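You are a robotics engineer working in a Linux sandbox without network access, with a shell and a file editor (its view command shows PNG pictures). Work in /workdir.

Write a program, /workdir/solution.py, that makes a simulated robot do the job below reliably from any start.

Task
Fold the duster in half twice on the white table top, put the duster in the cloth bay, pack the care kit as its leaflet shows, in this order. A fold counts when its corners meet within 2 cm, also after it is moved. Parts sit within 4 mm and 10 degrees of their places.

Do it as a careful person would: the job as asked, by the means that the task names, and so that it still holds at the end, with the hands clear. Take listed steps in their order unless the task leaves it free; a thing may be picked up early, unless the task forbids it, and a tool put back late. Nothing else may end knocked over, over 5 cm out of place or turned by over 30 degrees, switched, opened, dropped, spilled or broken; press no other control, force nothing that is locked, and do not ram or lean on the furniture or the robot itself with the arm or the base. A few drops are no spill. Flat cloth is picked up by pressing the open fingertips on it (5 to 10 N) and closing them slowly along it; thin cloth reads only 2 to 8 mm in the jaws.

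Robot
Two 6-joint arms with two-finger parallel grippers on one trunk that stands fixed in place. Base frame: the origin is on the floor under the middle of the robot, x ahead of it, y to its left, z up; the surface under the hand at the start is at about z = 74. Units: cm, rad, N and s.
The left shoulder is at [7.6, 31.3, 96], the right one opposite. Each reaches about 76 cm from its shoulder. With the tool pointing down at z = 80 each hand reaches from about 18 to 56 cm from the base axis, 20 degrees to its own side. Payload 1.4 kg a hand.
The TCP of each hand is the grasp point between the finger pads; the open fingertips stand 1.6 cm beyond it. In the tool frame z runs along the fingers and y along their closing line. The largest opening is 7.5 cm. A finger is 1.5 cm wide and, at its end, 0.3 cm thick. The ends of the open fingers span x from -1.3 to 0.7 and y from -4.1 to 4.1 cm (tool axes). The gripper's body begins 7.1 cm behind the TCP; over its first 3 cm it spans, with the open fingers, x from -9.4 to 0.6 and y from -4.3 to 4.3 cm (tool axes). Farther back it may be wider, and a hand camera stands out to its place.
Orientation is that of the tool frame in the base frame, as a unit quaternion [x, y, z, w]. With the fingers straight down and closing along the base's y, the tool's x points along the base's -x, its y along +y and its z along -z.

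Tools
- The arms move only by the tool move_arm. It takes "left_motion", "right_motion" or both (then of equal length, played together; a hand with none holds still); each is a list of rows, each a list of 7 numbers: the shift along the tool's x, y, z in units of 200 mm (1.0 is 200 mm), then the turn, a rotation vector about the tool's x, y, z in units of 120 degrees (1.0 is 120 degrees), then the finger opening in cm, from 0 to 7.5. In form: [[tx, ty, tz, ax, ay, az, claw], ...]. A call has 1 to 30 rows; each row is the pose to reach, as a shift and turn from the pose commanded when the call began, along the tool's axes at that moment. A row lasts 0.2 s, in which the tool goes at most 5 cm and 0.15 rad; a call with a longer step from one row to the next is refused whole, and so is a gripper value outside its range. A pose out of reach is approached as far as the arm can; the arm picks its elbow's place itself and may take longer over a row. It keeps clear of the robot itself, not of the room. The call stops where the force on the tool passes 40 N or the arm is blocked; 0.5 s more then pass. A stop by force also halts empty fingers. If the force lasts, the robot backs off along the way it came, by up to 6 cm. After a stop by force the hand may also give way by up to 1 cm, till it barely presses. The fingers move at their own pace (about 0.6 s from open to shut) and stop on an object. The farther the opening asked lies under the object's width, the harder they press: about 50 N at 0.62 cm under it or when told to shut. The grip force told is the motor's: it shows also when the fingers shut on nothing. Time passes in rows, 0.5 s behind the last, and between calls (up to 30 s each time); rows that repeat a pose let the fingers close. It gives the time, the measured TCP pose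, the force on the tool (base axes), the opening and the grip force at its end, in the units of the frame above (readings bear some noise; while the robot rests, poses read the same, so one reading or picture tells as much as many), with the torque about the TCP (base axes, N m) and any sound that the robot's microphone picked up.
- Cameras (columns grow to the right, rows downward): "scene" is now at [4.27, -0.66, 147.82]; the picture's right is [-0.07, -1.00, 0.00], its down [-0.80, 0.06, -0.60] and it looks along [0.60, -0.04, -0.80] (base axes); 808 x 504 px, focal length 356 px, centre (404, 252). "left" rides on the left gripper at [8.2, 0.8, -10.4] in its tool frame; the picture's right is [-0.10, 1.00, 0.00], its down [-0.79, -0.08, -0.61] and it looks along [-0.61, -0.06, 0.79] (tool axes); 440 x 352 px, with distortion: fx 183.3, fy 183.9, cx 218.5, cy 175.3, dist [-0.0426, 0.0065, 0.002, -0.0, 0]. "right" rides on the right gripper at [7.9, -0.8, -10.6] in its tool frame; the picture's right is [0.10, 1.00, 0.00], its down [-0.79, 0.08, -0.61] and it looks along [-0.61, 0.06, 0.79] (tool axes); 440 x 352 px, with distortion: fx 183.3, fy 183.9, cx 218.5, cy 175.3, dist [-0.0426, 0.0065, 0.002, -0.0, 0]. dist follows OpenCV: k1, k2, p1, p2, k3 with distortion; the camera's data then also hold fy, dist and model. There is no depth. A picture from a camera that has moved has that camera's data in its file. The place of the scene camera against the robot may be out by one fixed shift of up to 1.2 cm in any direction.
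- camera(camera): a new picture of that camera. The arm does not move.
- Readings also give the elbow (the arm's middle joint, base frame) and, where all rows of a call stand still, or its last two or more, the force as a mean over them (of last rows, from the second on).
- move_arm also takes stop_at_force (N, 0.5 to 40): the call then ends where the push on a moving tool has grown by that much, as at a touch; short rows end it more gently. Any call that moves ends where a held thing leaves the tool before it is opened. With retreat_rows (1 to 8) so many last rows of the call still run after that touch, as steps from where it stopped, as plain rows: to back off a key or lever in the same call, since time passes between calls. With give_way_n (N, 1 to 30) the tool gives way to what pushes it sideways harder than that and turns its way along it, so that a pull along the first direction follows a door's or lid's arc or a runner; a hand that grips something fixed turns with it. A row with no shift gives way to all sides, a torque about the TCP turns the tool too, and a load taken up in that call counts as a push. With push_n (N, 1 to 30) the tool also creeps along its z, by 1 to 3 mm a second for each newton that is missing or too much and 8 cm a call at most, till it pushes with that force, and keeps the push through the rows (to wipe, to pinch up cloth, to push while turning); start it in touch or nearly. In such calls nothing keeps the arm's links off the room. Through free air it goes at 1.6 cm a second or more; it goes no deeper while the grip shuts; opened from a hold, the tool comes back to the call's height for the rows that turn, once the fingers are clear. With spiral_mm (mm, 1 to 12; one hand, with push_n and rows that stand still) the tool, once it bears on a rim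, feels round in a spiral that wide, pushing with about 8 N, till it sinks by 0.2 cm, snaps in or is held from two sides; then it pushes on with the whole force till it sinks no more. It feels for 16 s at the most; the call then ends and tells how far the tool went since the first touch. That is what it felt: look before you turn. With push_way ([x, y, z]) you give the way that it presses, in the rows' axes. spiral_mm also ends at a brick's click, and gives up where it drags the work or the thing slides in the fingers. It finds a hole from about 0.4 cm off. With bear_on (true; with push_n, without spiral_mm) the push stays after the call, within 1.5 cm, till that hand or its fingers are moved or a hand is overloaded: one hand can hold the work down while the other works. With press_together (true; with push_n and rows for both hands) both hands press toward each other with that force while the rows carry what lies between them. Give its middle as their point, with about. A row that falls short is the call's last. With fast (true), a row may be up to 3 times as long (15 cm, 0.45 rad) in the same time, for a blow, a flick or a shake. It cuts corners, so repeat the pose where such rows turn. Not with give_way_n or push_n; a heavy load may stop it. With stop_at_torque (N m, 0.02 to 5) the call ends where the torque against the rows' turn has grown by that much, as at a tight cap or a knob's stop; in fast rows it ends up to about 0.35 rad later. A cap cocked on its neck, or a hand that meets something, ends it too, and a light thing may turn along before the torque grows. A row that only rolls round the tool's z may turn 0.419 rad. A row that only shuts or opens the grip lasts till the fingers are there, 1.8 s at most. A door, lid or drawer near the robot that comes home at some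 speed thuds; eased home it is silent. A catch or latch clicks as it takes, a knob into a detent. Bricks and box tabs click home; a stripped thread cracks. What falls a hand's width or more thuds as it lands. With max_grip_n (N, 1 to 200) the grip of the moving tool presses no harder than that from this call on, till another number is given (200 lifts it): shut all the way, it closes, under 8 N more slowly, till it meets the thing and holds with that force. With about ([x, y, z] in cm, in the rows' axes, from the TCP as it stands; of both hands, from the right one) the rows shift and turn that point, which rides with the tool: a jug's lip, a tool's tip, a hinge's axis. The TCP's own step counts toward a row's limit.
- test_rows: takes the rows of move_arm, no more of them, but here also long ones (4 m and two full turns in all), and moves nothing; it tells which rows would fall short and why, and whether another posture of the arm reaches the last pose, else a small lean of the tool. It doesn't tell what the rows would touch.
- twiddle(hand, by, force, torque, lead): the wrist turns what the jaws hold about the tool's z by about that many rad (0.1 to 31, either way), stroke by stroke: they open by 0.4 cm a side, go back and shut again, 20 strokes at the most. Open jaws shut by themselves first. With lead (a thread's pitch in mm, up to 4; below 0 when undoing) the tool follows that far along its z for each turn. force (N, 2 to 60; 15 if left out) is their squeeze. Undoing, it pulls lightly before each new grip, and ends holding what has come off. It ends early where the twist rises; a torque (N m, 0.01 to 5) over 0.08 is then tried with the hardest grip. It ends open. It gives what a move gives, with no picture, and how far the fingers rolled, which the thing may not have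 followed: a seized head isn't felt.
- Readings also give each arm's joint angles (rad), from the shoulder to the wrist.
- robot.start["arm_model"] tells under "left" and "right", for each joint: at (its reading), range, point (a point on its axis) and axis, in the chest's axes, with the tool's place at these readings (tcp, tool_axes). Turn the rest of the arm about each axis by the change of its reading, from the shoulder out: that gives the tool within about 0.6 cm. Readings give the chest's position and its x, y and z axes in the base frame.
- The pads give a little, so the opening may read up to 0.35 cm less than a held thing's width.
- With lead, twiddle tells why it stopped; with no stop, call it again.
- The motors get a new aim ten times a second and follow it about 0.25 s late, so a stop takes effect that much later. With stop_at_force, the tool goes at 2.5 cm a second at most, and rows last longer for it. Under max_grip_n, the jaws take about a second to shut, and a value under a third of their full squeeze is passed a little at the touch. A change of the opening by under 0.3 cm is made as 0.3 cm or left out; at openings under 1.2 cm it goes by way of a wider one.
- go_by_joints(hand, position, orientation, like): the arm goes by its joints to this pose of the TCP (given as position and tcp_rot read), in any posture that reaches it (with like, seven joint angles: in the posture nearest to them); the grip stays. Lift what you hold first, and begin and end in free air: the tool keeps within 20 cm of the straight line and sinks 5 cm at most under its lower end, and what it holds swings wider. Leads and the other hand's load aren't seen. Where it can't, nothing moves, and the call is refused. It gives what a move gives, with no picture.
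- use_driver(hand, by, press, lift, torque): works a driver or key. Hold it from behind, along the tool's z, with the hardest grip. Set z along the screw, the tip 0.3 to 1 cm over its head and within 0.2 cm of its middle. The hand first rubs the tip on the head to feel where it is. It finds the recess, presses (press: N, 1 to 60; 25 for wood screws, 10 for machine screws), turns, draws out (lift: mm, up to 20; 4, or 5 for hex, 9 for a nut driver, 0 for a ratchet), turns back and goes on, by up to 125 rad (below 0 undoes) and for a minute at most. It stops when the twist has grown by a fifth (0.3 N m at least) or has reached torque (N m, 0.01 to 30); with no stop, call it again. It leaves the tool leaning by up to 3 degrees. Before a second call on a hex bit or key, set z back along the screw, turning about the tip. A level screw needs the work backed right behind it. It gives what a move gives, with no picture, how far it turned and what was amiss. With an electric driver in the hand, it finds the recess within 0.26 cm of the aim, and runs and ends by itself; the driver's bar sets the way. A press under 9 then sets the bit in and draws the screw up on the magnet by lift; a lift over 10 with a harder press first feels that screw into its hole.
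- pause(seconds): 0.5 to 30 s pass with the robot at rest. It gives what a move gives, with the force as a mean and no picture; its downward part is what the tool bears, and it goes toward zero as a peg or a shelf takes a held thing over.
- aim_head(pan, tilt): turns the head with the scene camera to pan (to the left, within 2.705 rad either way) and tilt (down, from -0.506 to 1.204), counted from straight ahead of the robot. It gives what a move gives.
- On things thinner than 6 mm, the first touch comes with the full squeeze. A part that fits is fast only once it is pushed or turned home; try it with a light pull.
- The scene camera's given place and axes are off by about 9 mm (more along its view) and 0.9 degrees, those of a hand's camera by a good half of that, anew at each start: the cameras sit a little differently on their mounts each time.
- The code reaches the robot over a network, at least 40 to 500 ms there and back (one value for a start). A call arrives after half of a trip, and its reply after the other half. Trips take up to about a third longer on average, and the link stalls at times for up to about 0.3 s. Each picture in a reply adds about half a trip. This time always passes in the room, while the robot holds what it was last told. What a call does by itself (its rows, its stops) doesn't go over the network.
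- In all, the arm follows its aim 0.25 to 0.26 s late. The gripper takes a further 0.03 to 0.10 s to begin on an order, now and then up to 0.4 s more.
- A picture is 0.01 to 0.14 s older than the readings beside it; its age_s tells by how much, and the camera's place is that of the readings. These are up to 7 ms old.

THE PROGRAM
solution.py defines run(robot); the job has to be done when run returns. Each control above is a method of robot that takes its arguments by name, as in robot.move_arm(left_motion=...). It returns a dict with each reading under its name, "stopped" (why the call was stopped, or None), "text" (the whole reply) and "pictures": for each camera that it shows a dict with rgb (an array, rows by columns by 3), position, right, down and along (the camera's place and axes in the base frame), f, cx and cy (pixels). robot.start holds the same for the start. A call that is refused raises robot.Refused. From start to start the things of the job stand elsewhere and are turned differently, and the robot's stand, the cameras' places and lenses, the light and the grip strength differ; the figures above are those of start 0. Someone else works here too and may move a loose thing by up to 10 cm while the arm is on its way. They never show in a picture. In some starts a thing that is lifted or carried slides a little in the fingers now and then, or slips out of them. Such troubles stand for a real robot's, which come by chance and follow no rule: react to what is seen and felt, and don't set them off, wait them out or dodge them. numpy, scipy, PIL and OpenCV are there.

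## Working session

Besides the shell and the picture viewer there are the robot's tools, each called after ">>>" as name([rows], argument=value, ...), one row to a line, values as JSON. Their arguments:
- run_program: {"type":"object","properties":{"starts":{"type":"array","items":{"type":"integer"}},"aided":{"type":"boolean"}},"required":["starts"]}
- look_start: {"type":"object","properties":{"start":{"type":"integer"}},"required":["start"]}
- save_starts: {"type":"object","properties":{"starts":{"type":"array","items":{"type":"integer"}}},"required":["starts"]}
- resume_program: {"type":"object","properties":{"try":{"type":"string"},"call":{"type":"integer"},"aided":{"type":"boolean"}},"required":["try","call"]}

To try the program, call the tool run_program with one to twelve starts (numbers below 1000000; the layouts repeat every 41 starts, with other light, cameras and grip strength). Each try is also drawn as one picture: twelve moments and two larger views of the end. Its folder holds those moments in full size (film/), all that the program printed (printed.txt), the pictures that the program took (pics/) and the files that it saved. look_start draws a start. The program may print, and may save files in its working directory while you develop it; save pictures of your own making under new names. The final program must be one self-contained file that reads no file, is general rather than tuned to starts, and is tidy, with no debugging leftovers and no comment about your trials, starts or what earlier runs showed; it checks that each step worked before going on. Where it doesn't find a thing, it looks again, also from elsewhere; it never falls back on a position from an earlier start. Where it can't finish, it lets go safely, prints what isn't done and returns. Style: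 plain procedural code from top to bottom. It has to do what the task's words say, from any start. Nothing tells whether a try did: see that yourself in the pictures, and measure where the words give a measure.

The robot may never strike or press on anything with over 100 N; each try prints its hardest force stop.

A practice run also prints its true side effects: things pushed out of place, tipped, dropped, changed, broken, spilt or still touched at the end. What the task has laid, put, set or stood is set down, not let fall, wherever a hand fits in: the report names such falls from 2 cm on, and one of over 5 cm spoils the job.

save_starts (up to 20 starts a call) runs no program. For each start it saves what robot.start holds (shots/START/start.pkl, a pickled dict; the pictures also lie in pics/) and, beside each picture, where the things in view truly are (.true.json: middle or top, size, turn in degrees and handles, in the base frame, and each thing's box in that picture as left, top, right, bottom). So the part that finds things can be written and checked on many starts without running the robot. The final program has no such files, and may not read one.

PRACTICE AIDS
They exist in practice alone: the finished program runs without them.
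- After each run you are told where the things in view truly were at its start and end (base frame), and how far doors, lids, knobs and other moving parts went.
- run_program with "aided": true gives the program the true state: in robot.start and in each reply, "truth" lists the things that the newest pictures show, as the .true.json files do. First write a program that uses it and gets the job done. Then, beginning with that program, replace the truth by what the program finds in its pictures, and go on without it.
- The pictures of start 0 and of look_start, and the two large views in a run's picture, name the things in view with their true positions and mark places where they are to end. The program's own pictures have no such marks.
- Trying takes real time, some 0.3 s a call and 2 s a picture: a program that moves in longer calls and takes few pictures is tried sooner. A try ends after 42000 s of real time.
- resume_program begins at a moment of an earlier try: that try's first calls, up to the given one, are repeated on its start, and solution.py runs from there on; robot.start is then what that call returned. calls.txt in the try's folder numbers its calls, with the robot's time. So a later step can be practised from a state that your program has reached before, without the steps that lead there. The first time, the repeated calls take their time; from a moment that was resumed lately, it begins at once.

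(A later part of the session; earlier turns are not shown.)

View /tmp/m.png

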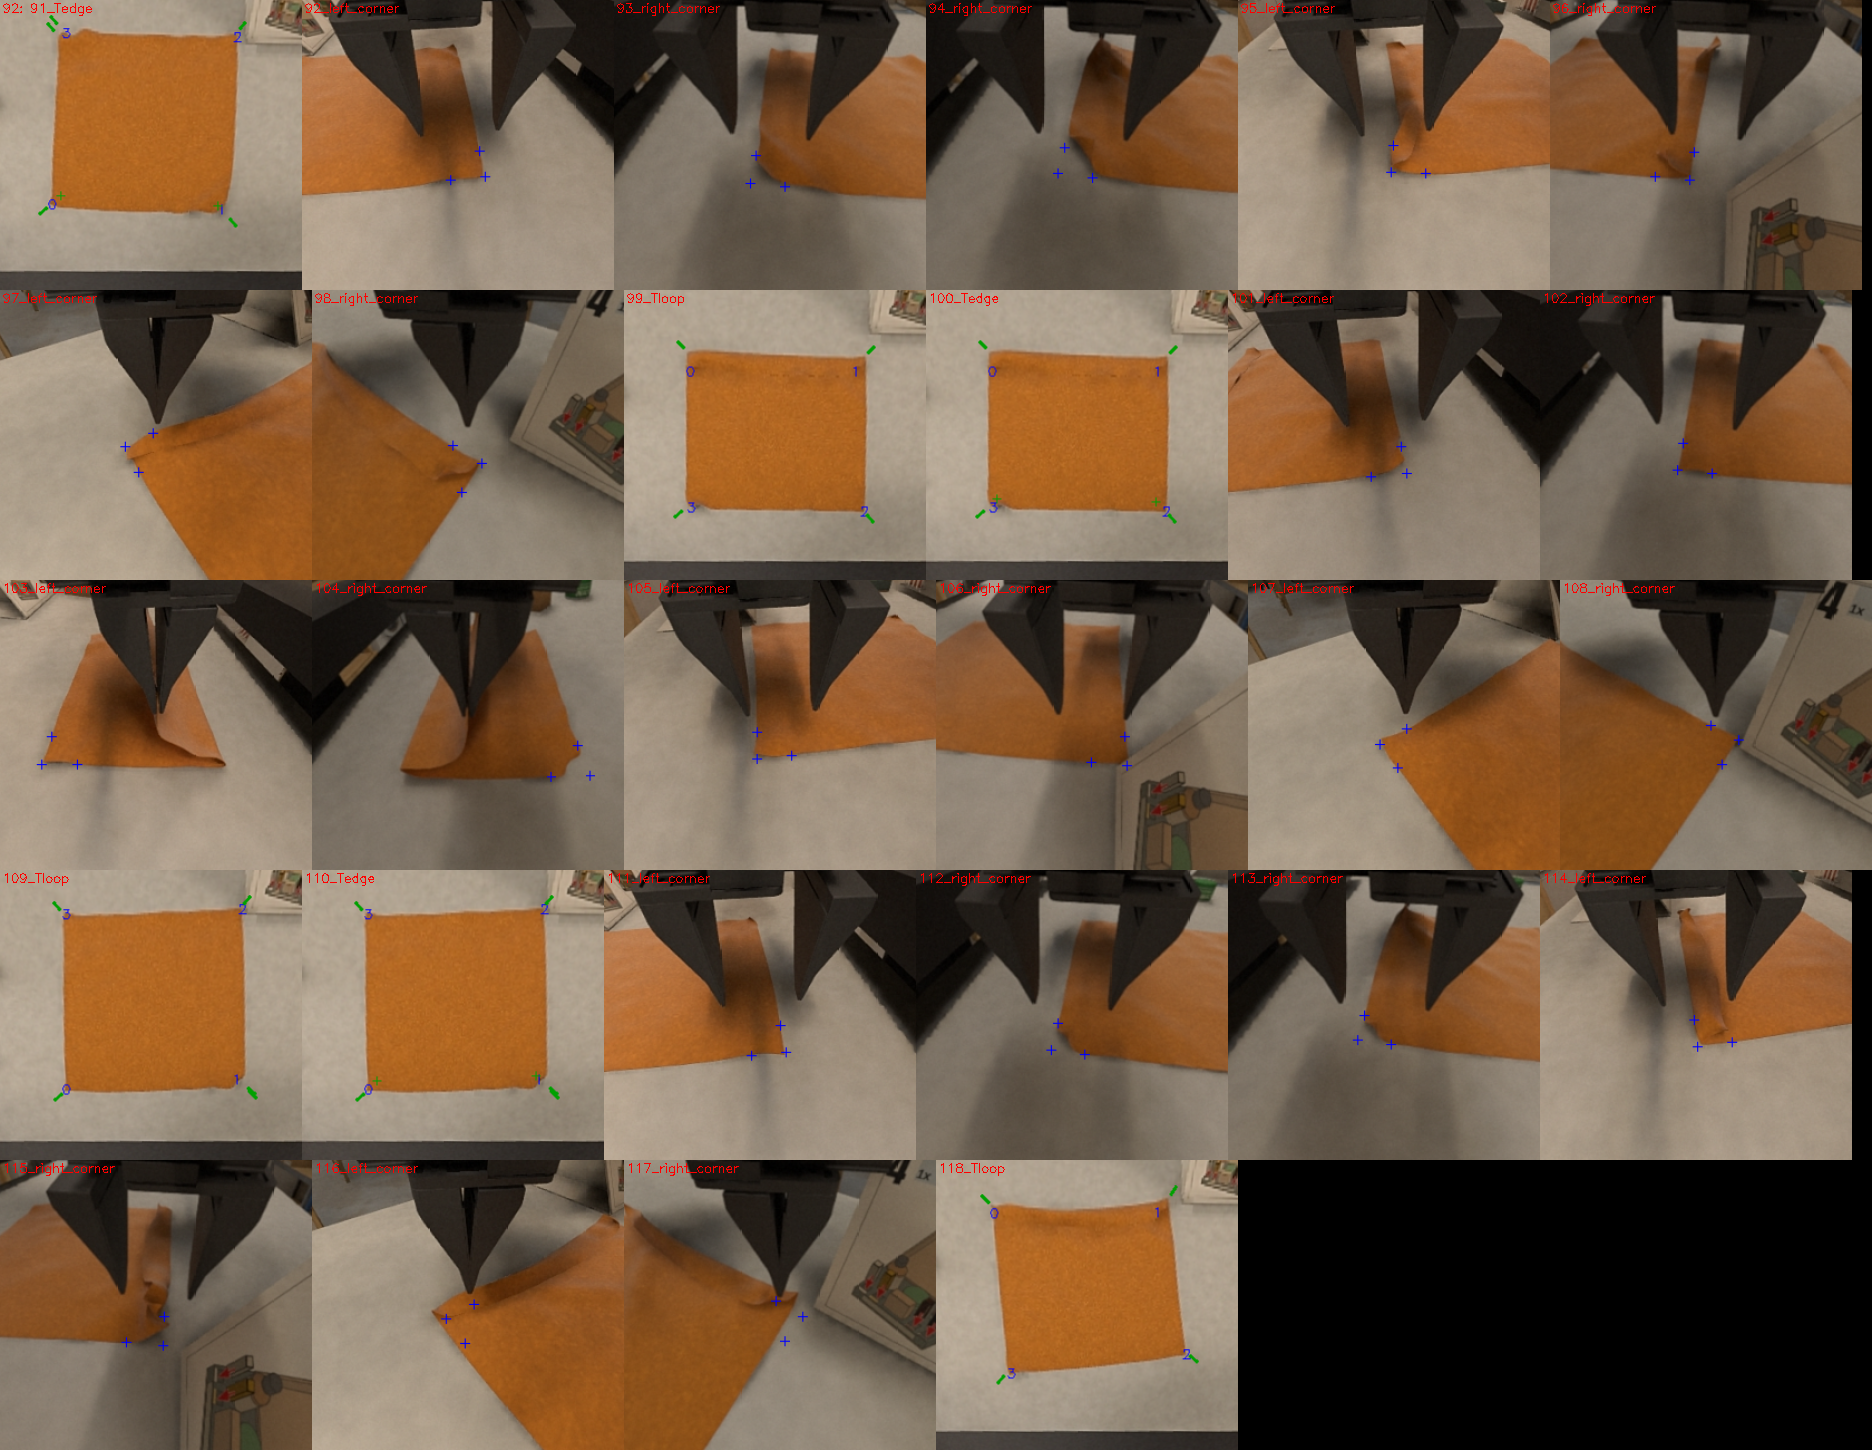

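```bash
cd /workdir/dev; python3 t36.py '213*/v*chk2*.pkl' 2>&1 | cut -c1-220; grep -h "RELEASED" ../runs/213_start*/log.txt | wc -l; for s in 82 86 91 92 95 99 101 104 105 109 112; do grep -h "RELEASED" ../runs/213_start$s/log.txt | sed "s/^/$s /" | cut -c1-200; done; grep -n "def layers" -A12 dbg3.py
```

```text
213_101/v131_chk2left    true 0.7 xy 0.7 | T-O 1.4 T-far 0.2 dia 1.4 fit 0.80
213_95/v160_chk2left     true 0.9 xy 0.8 | T-O 1.4 T-far 0.4 dia 1.4 fit 0.79
213_99/v233_chk2left     true 1.0 xy 1.0 | T-O 1.9 T-far 1.1 dia 1.9 fit 0.80
213_99/v236_chk2left     true 1.0 xy 1.0 | T-O 1.3 T-far 0.6 dia 1.3 fit 0.80
213_91/v150_chk2left     true 1.1 xy 1.1 | T-O 1.3 T-far 0.9 dia 1.3 fit 0.80
213_95/v068_chk2left     true 1.2 xy 1.2 | T-O 0.9 T-far 1.1 dia 0.9 fit 0.79
213_95/v065_chk2left     true 1.3 xy 1.3 | T-O 0.5 T-far 1.4 dia 0.7 fit 0.79
213_109/v104_chk2left    true 1.3 xy 1.3 | T-O 1.5 T-far 0.4 dia 1.6 fit 0.79
213_109/v107_chk2left    true 1.4 xy 1.4 | T-O 1.7 T-far 1.1 dia 1.8 fit 0.78
213_104/v124_chk2left    true 1.5 xy 1.1 | T-O 1.8 T-far 1.1 dia 1.8 fit 0.81
213_112/v206_chk2left    true 1.6 xy 1.6 | T-O 0.7 T-far 1.5 dia 0.7 fit 0.72
213_109/v169_chk2left    true 1.7 xy 1.6 | T-O 1.6 T-far 0.5 dia 1.6 fit 0.77
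213_104/v121_chk2left    true 1.8 xy 0.9 | T-O 2.8 T-far 2.1 dia 2.8 fit 0.81
213_99/v141_chk2left     true 1.8 xy 1.7 | T-O 1.4 T-far 0.6 dia 1.4 fit 0.78
213_109/v172_chk2left    true 1.9 xy 1.8 | T-O 1.6 T-far 0.8 dia 1.7 fit 0.77
213_91/v083_chk2left     true 2.0 xy 1.7 | T-O 2.7 T-far 1.6 dia 2.7 fit 0.76
213_101/v061_chk2left    true 2.1 xy 2.1 | T-O 0.8 T-far 1.3 dia 0.9 fit 0.78
213_104/v244_chk2left    true 2.3 xy 2.2 | T-O 3.3 T-far 2.2 dia 3.3 fit 0.77
213_104/v241_chk2left    true 2.3 xy 2.2 | T-O 3.8 T-far 2.8 dia 3.8 fit 0.77
213_104/v306_chk2left    true 2.5 xy 2.4 | T-O 1.3 T-far 0.2 dia 2.4 fit 0.77
213_104/v303_chk2left    true 2.7 xy 2.5 | T-O 1.4 T-far 0.9 dia 2.1 fit 0.77
213_91/v080_chk2left     true 2.8 xy 2.0 | T-O 3.8 T-far 2.9 dia 3.9 fit 0.78
213_86/v197_chk2left     true 3.5 xy 3.0 | T-O 4.6 T-far 3.0 dia 4.6 fit 0.78
213_82/v123_chk2left     true 3.5 xy 3.4 | T-O 3.5 T-far 2.1 dia 3.5 fit 0.79
213_99/v067_chk2left     true 3.7 xy 3.4 | T-O 0.5 T-far 0.9 dia 0.5 fit 0.80
213_82/v126_chk2left     true 3.7 xy 3.7 | T-O 3.6 T-far 2.4 dia 4.2 fit 0.76
213_101/v197_chk2left    true 4.0 xy 4.0 | T-O 2.8 T-far 2.1 dia 3.7 fit 0.57
213_101/v194_chk2left    true 4.1 xy 4.0 | T-O 3.4 T-far 3.2 dia 3.4 fit 0.58
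213_105/v069_chk2left    true 4.6 xy 4.4 | T-O 1.7 T-far 0.4 dia 2.1 fit 0.78
213_92/v172_chk2left     true 6.4 xy 6.4 | T-O 3.7 T-far 2.8 dia 6.0 fit 0.67
213_109/v259_chk2left    true 7.6 xy 7.6 | T-O 0.4 T-far 0.4 dia 4.2 fit 0.57
213_105/v072_chk2left    true 12.6 xy 12.6 | T-O 0.0 T-far 0.0 dia 11.1 fit 0.00
213_91/v286_chk2left     true 16.8 xy 16.7 | T-O 2.9 T-far 2.7 dia 2.9 fit 0.74
213_91/v289_chk2left     true 16.8 xy 16.7 | T-O 2.5 T-far 2.0 dia 2.5 fit 0.75
22
82 1388.2 RELEASED (-0.4 0.5 0.0) (1.1 -1.4 1.3) (-1.9 0.2 0.4) max 3.5
86 1825.8 RELEASED (0.2 -0.2 0.3) (-0.7 -2.3 0.7) (0.5 -0.5 2.1) max 2.6
91  865.4 RELEASED (0.1 0.9 0.0) (0.2 0.7 0.1) (-1.7 0.1 2.0) max 2.8
91 1674.2 RELEASED (0.7 0.2 0.1) (1.1 0.1 0.1) (0.4 0.0 0.3) max 1.1
91 2866.3 RELEASED (-0.8 2.0 0.2) (-1.0 -0.2 1.7) (-12.9 -9.6 1.8) max 16.8
92 2182.4 RELEASED (-2.4 -1.0 0.0) (0.2 -4.6 4.5) (-0.9 0.0 1.6) max 6.4
95  688.6 RELEASED (0.7 0.2 0.1) (1.3 0.2 0.1) (0.6 0.7 0.2) max 1.3
95 1843.2 RELEASED (0.1 -0.2 0.0) (0.4 0.2 0.0) (-0.4 0.3 0.3) max 0.9
99  762.7 RELEASED (-0.3 -0.3 0.7) (0.7 -3.5 1.4) (0.6 -0.0 0.5) max 3.8
99 1459.8 RELEASED (0.2 -0.9 0.9) (0.2 0.8 0.3) (0.1 0.5 0.6) max 1.8
99 2581.9 RELEASED (-0.2 -0.7 0.6) (-0.1 0.3 0.7) (-0.5 0.1 0.8) max 1.0
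101  571.0 RELEASED (0.1 0.1 0.1) (2.0 0.7 0.0) (1.2 0.0 0.2) max 2.1
101 1122.2 RELEASED (-0.1 0.2 0.0) (0.4 0.3 0.0) (-0.3 0.3 0.2) max 0.7
101 1632.3 RELEASED (0.5 -0.0 0.1) (2.6 -3.1 0.6) (1.8 -2.7 1.4) max 4.1
104 1228.1 RELEASED (-0.1 0.8 0.3) (-0.2 0.5 0.8) (-0.9 0.4 1.5) max 1.8
104 2095.7 RELEASED (-0.1 -0.0 0.1) (1.5 -0.6 0.6) (-0.7 -0.9 1.2) max 2.3
104 2820.8 RELEASED (0.3 0.2 0.3) (1.3 -2.1 -0.5) (1.0 -1.1 0.1) max 2.7
105  609.1 RELEASED (0.6 -0.1 0.5) (-0.2 -3.5 1.7) (0.2 0.6 0.3) max 4.4
109  752.9 RELEASED (-0.3 -0.0 0.1) (0.9 0.2 0.1) (-0.4 -0.0 0.3) max 1.3
109 1266.2 RELEASED (-0.6 0.1 0.1) (0.3 1.0 0.1) (-1.1 1.2 0.5) max 1.7
109 2291.8 RELEASED (-2.7 1.2 1.0) (3.5 -3.0 0.8) (0.2 -0.1 0.0) max 7.6
112 2104.5 RELEASED (0.1 0.1 0.2) (1.6 0.3 0.0) (1.3 0.0 0.1) max 1.6
52:def layers(ahead):
53-    if not tr() or 'layers' not in S: return
54-    S['truth']={t['name']:t for t in S['last'].get('truth',[])} if S['last'].get('truth') and 0 else S['truth']
55-    C=np.array(tr()[0])[S['layers']]; A=np.array([[*ahead,0],[*left_of(ahead),0],[0,0,1]])
56-    return ' '.join('(%.1f %.1f %.1f)'%tuple(v) for v in ((C-C[0])@A.T)[1:])+' max %.1f'%max(dists())
57-def sample_view(view,tag,ahead):
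58-    _N[0]+=1
59-    pickle.dump(dict(view={k:view.get(k) for k in('pose','f','c','dist','rgb','name','gap','tool')},truth=tr(),gauge=gauge(),
60-        S={k:v for k,v in S.items() if k in('fix','own gripper','caddy','table','parts','layers','open corner','zone','far','pose','felt table')}),open(f'v{_N[0]:03d}_{tag}.pkl','wb'))
61-    keep(view,tag); print(tag.upper(),layers(ahead))
62-def strip_err(ahead):
63-    if not tr(): return
64-    C=np.array(tr()[0]); A=np.array([[*ahead,0],[*left_of(ahead),0],[0,0,1]]); Q=(C-C.mean(0))@A.T
```

View /tmp/m.png

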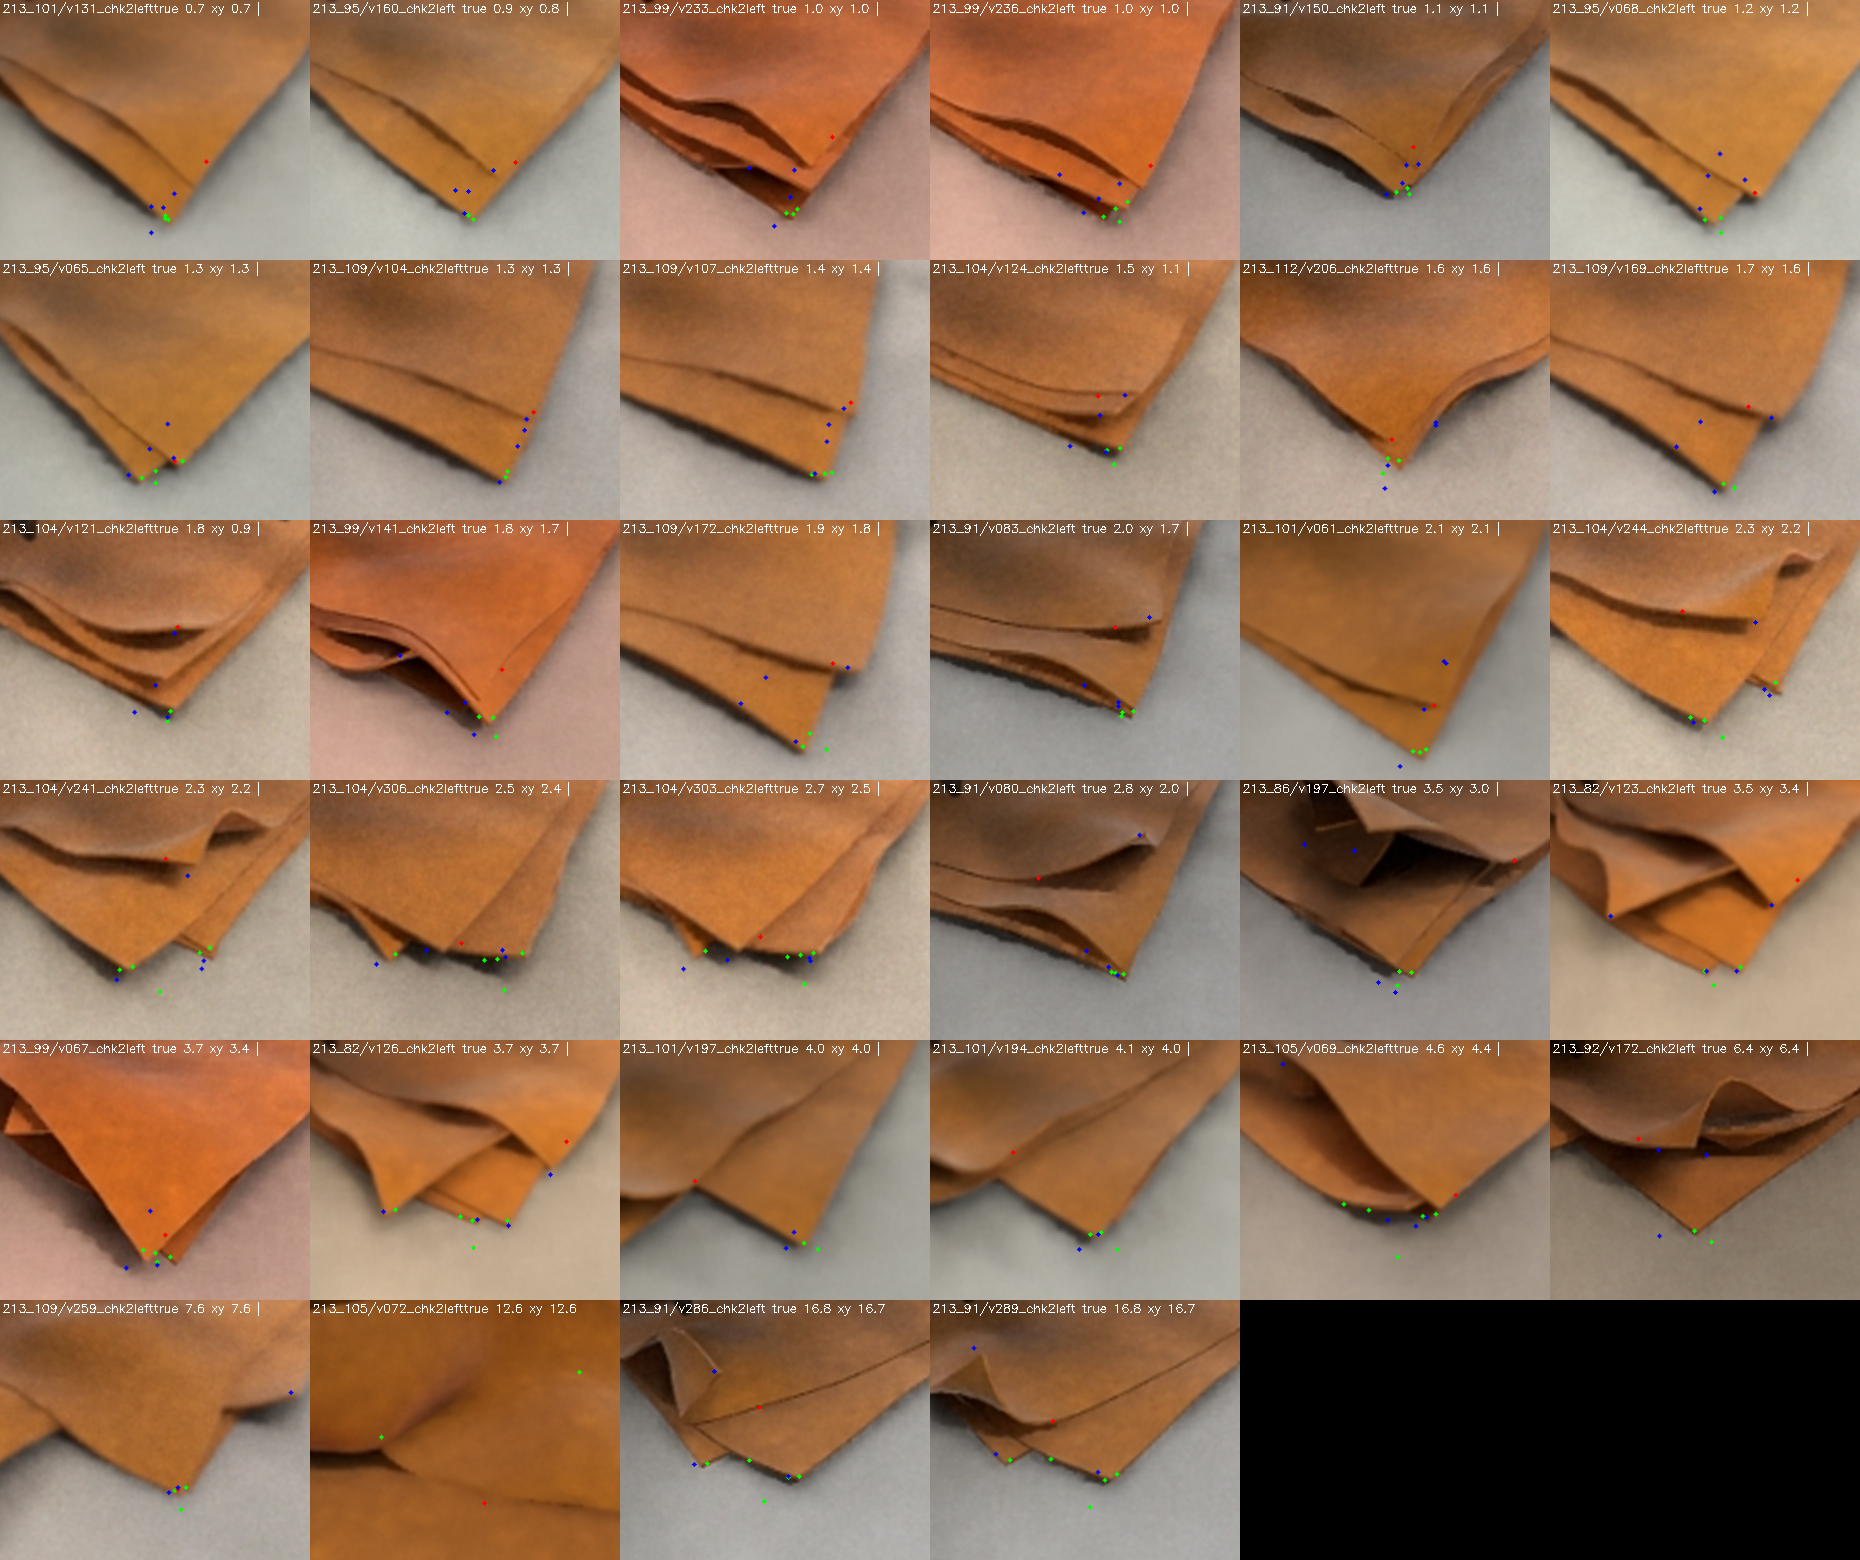

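```bash
cd /workdir/dev && ls && wc -l a_core.py b_cal.py c_see.py d_parts.py e_cloth.py f_run.py && cat f_run.py
```

```text
a_core.py
a_core_v7.py
b.sh
b_cal.py
build.py
c_see.py
chk.py
cl0.py
cl1.py
cl2.py
core0.py
core1.py
crop.py
d_parts.py
d_parts_v1.py
d_parts_v18.py
dbg0.py
dbg1.py
dbg2.py
dbg3.py
dbg4.py
dz.py
e1.py
e10.py
e11.py
e2.py
e3.py
e4.py
e5.py
e6.py
e7.py
e8.py
e9.py
e_cloth.py
e_cloth_old.py
e_cloth_v10.py
e_cloth_v11.py
e_cloth_v12.py
e_cloth_v13.py
e_cloth_v14.py
e_cloth_v14b.py
e_cloth_v15.py
e_cloth_v16.py
e_cloth_v17.py
e_cloth_v18b.py
e_cloth_v2.py
e_cloth_v3.py
e_cloth_v4.py
e_cloth_v5.py
e_cloth_v6.py
e_cloth_v7.py
e_cloth_v8.py
e_cloth_v9.py
ed.py
f1.py
f2.py
f_run.py
f_run_v15.py
f_run_v16.py
g0.py
g1.py
g2.py
g3.py
g4.py
g5.py
h0.py
h1.py
h2.py
h3.py
h4.py
i0.py
j0.py
j1.py
j2.py
j3.py
j4.py
j5.py
j6.py
j7.py
j8.py
j9.py
k1.py
k10.py
k11.py
k12.py
k2.py
k3.py
k4.py
k5.py
k6.py
k7.py
k8.py
k9.py
l0.py
l1.py
l2.py
l3.py
last.sh
lg.sh
m0.py
m1.py
m16.py
m2.py
m3.py
mk.sh
mm.py
mock.py
multi.py
n1.py
n10.py
n11.py
n2.py
n3.py
n4.py
n5.py
n6.py
n7.py
n8.py
n9.py
p1.py
p10.py
p11.py
p12.py
p2.py
p3.py
p4.py
p5.py
p6.py
p7.py
p8.py
p9.py
pt.py
q0.py
q1.py
q2.py
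r.sh
r5.sh
s2.py
s3.py
s4.py
sel.py
show.py
st.py
sum.sh
t10.py
t11.py
t12.py
t13.py
t14.py
t15.py
t16.py
t17.py
t18.py
t19.py
t2.py
t20.py
t21.py
t22.py
t23.py
t24.py
t25.py
t26.py
t27.py
t28.py
t29.py
t3.py
t30.py
t31.py
t32.py
t33.py
t34.py
t35.py
t36.py
t37.py
t38.py
t39.py
t4.py
t40.py
t41.py
t5.py
t6.py
t7.py
t8.py
t9.py
t_ik.py
tops.py
u0.py
undefined.py
v1.py
v19
v2.py
v20
v21
v22
v23
v24a
variants.txt
vis0.py
vv.py
w1.py
w2.py
w3.py
w4.py
x0.py
x1.py
x2.py
x3.py
x4.py
x5.py
x6.py
x7.py
x8.py
y1.py
y2.py
z3.py
zoom.py
zz.py
   407 a_core.py
   155 b_cal.py
   304 c_see.py
   726 d_parts.py
  1109 e_cloth.py
   112 f_run.py
  2813 total


# ---------------------------------------------------------------- the job

# For so many seconds the duster is tried anew.
CLOTH_TIME = 8000


def start_again(outline):
    """Forgets the folds that have gone wrong, and notes a place where the duster has a free corner."""
    middle, angle, length, width = rectangle_of(outline)
    print("REJECTED", S["folds"], dists())  # DEV
    if S["folds"] == 1:
        S["trailing"] = middle + left_of(heading(angle)) * width / 2 - heading(angle) * length / 2
    else:
        S["trailing"] = open_corner(outline)["tip"]
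    was_strip = S["folds"] == 1 and abs(angle) > 1.1 and length > 27 and width < 18
    S.update(folds=0, chance=0.0)
    if was_strip:
        unfold(outline)


def work_on_duster(outline, apart):
    """Makes the next step with the duster as it lies. Tells whether it lies folded in the bay, with its corners less
    than apart from each other."""
    S["history"].append(S["folds"])
    stalled = S["history"][-7:] == 7 * [S["folds"]]
    folds, (middle, angle, _, _) = S["folds"] * (not stalled and not S["askew"]), rectangle_of(outline)
    if folds == 3 and is_in_bay(outline) and is_square(outline) and layers_meet({"right": open_corner(outline)}, apart):
        return True
    if folds == 2 and is_square(outline):
        locate_caddy()
        (stow if is_beside_bay(outline) else slide_to_bay)(outline)
    elif folds == 1 and is_strip(outline):
        (turn_strip if abs(angle) > 0.2 or middle[0] < 47 else second_fold)(outline)
    elif S["folds"]:
        start_again(outline)
    else:
        spread_more(outline)
    return False


def fold_and_stow():
    """Works on the duster, looking at it before each step, till it lies folded in the bay. While there is time
    enough to begin anew, its corners have to meet with a margin."""
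    S.update({"folds": 0, "history": [], "askew": False, "losses": 0, "chance": 0.0, "last step": "", "trailing": S["zone"]})
    while S["last"]["time"] < CLOTH_TIME or S["folds"]:
        try:
            withdraw()
            outline = see_cloth("loop")
            note_duster(outline)
            each_round(outline)  # DEV
            if work_on_duster(outline, 1.75 if S["last"]["time"] < 0.75 * CLOTH_TIME else 2.0):
                S["duster"] = None
                return
            S["losses"] = 0
        except LostHold:
            lost()  # DEV
            lay_aside()
            S["losses"] += 1
    raise Failed("the duster does not lie folded in the cloth bay")


def get_ready():
    """Finds everything and makes room for the work."""
    survey_things(calibrate())
    S["caddy's first y"] = S["caddy"][0][1]
    choose_zone()
    park(*SIDE)
    note_duster(see_cloth())
    bring_pockets_in_reach()
    read_labels()
    park(*SIDE)


def put_caddy_back():
    slide_caddy_sideways(S["caddy's first y"])


def free_hands():
    """After a step that could not be finished: lowers what a hand still holds till it rests, lets go and withdraws."""
    note(S["robot"].pause(seconds=0.5))
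    resync(*SIDE)
    for hand in SIDE:
        if is_loaded(hand):
            lower_load(hand)
    park(*SIDE)


def attempt(what, step, *arguments):
    """Makes a step of the job. If it fails, frees the hands and says so. Tells whether it is done."""
    try:
        step(*arguments)
        return True
    except (Failed, S["robot"].Refused) as reason:
        print(f"Not done: {what} ({reason}).")
        free_hands()
        return False


def run(robot):
    begin(robot)
    if not attempt("the whole job", get_ready):
        return
    attempt("making room for the duster", clear_zone)
    attempt("folding the duster and putting it in the cloth bay", fold_and_stow)
    for name in 2 * list(PARTS):
        if name not in S["packed"]:
            attempt(f"packing the part '{name}'", pack, name)
    attempt("putting the caddy back", put_caddy_back)
    park(*SIDE)
    print("In the cloth bay:", "the folded duster." if S["duster"] is None else "nothing.", "Packed:", ", ".join(S["packed"]))
```

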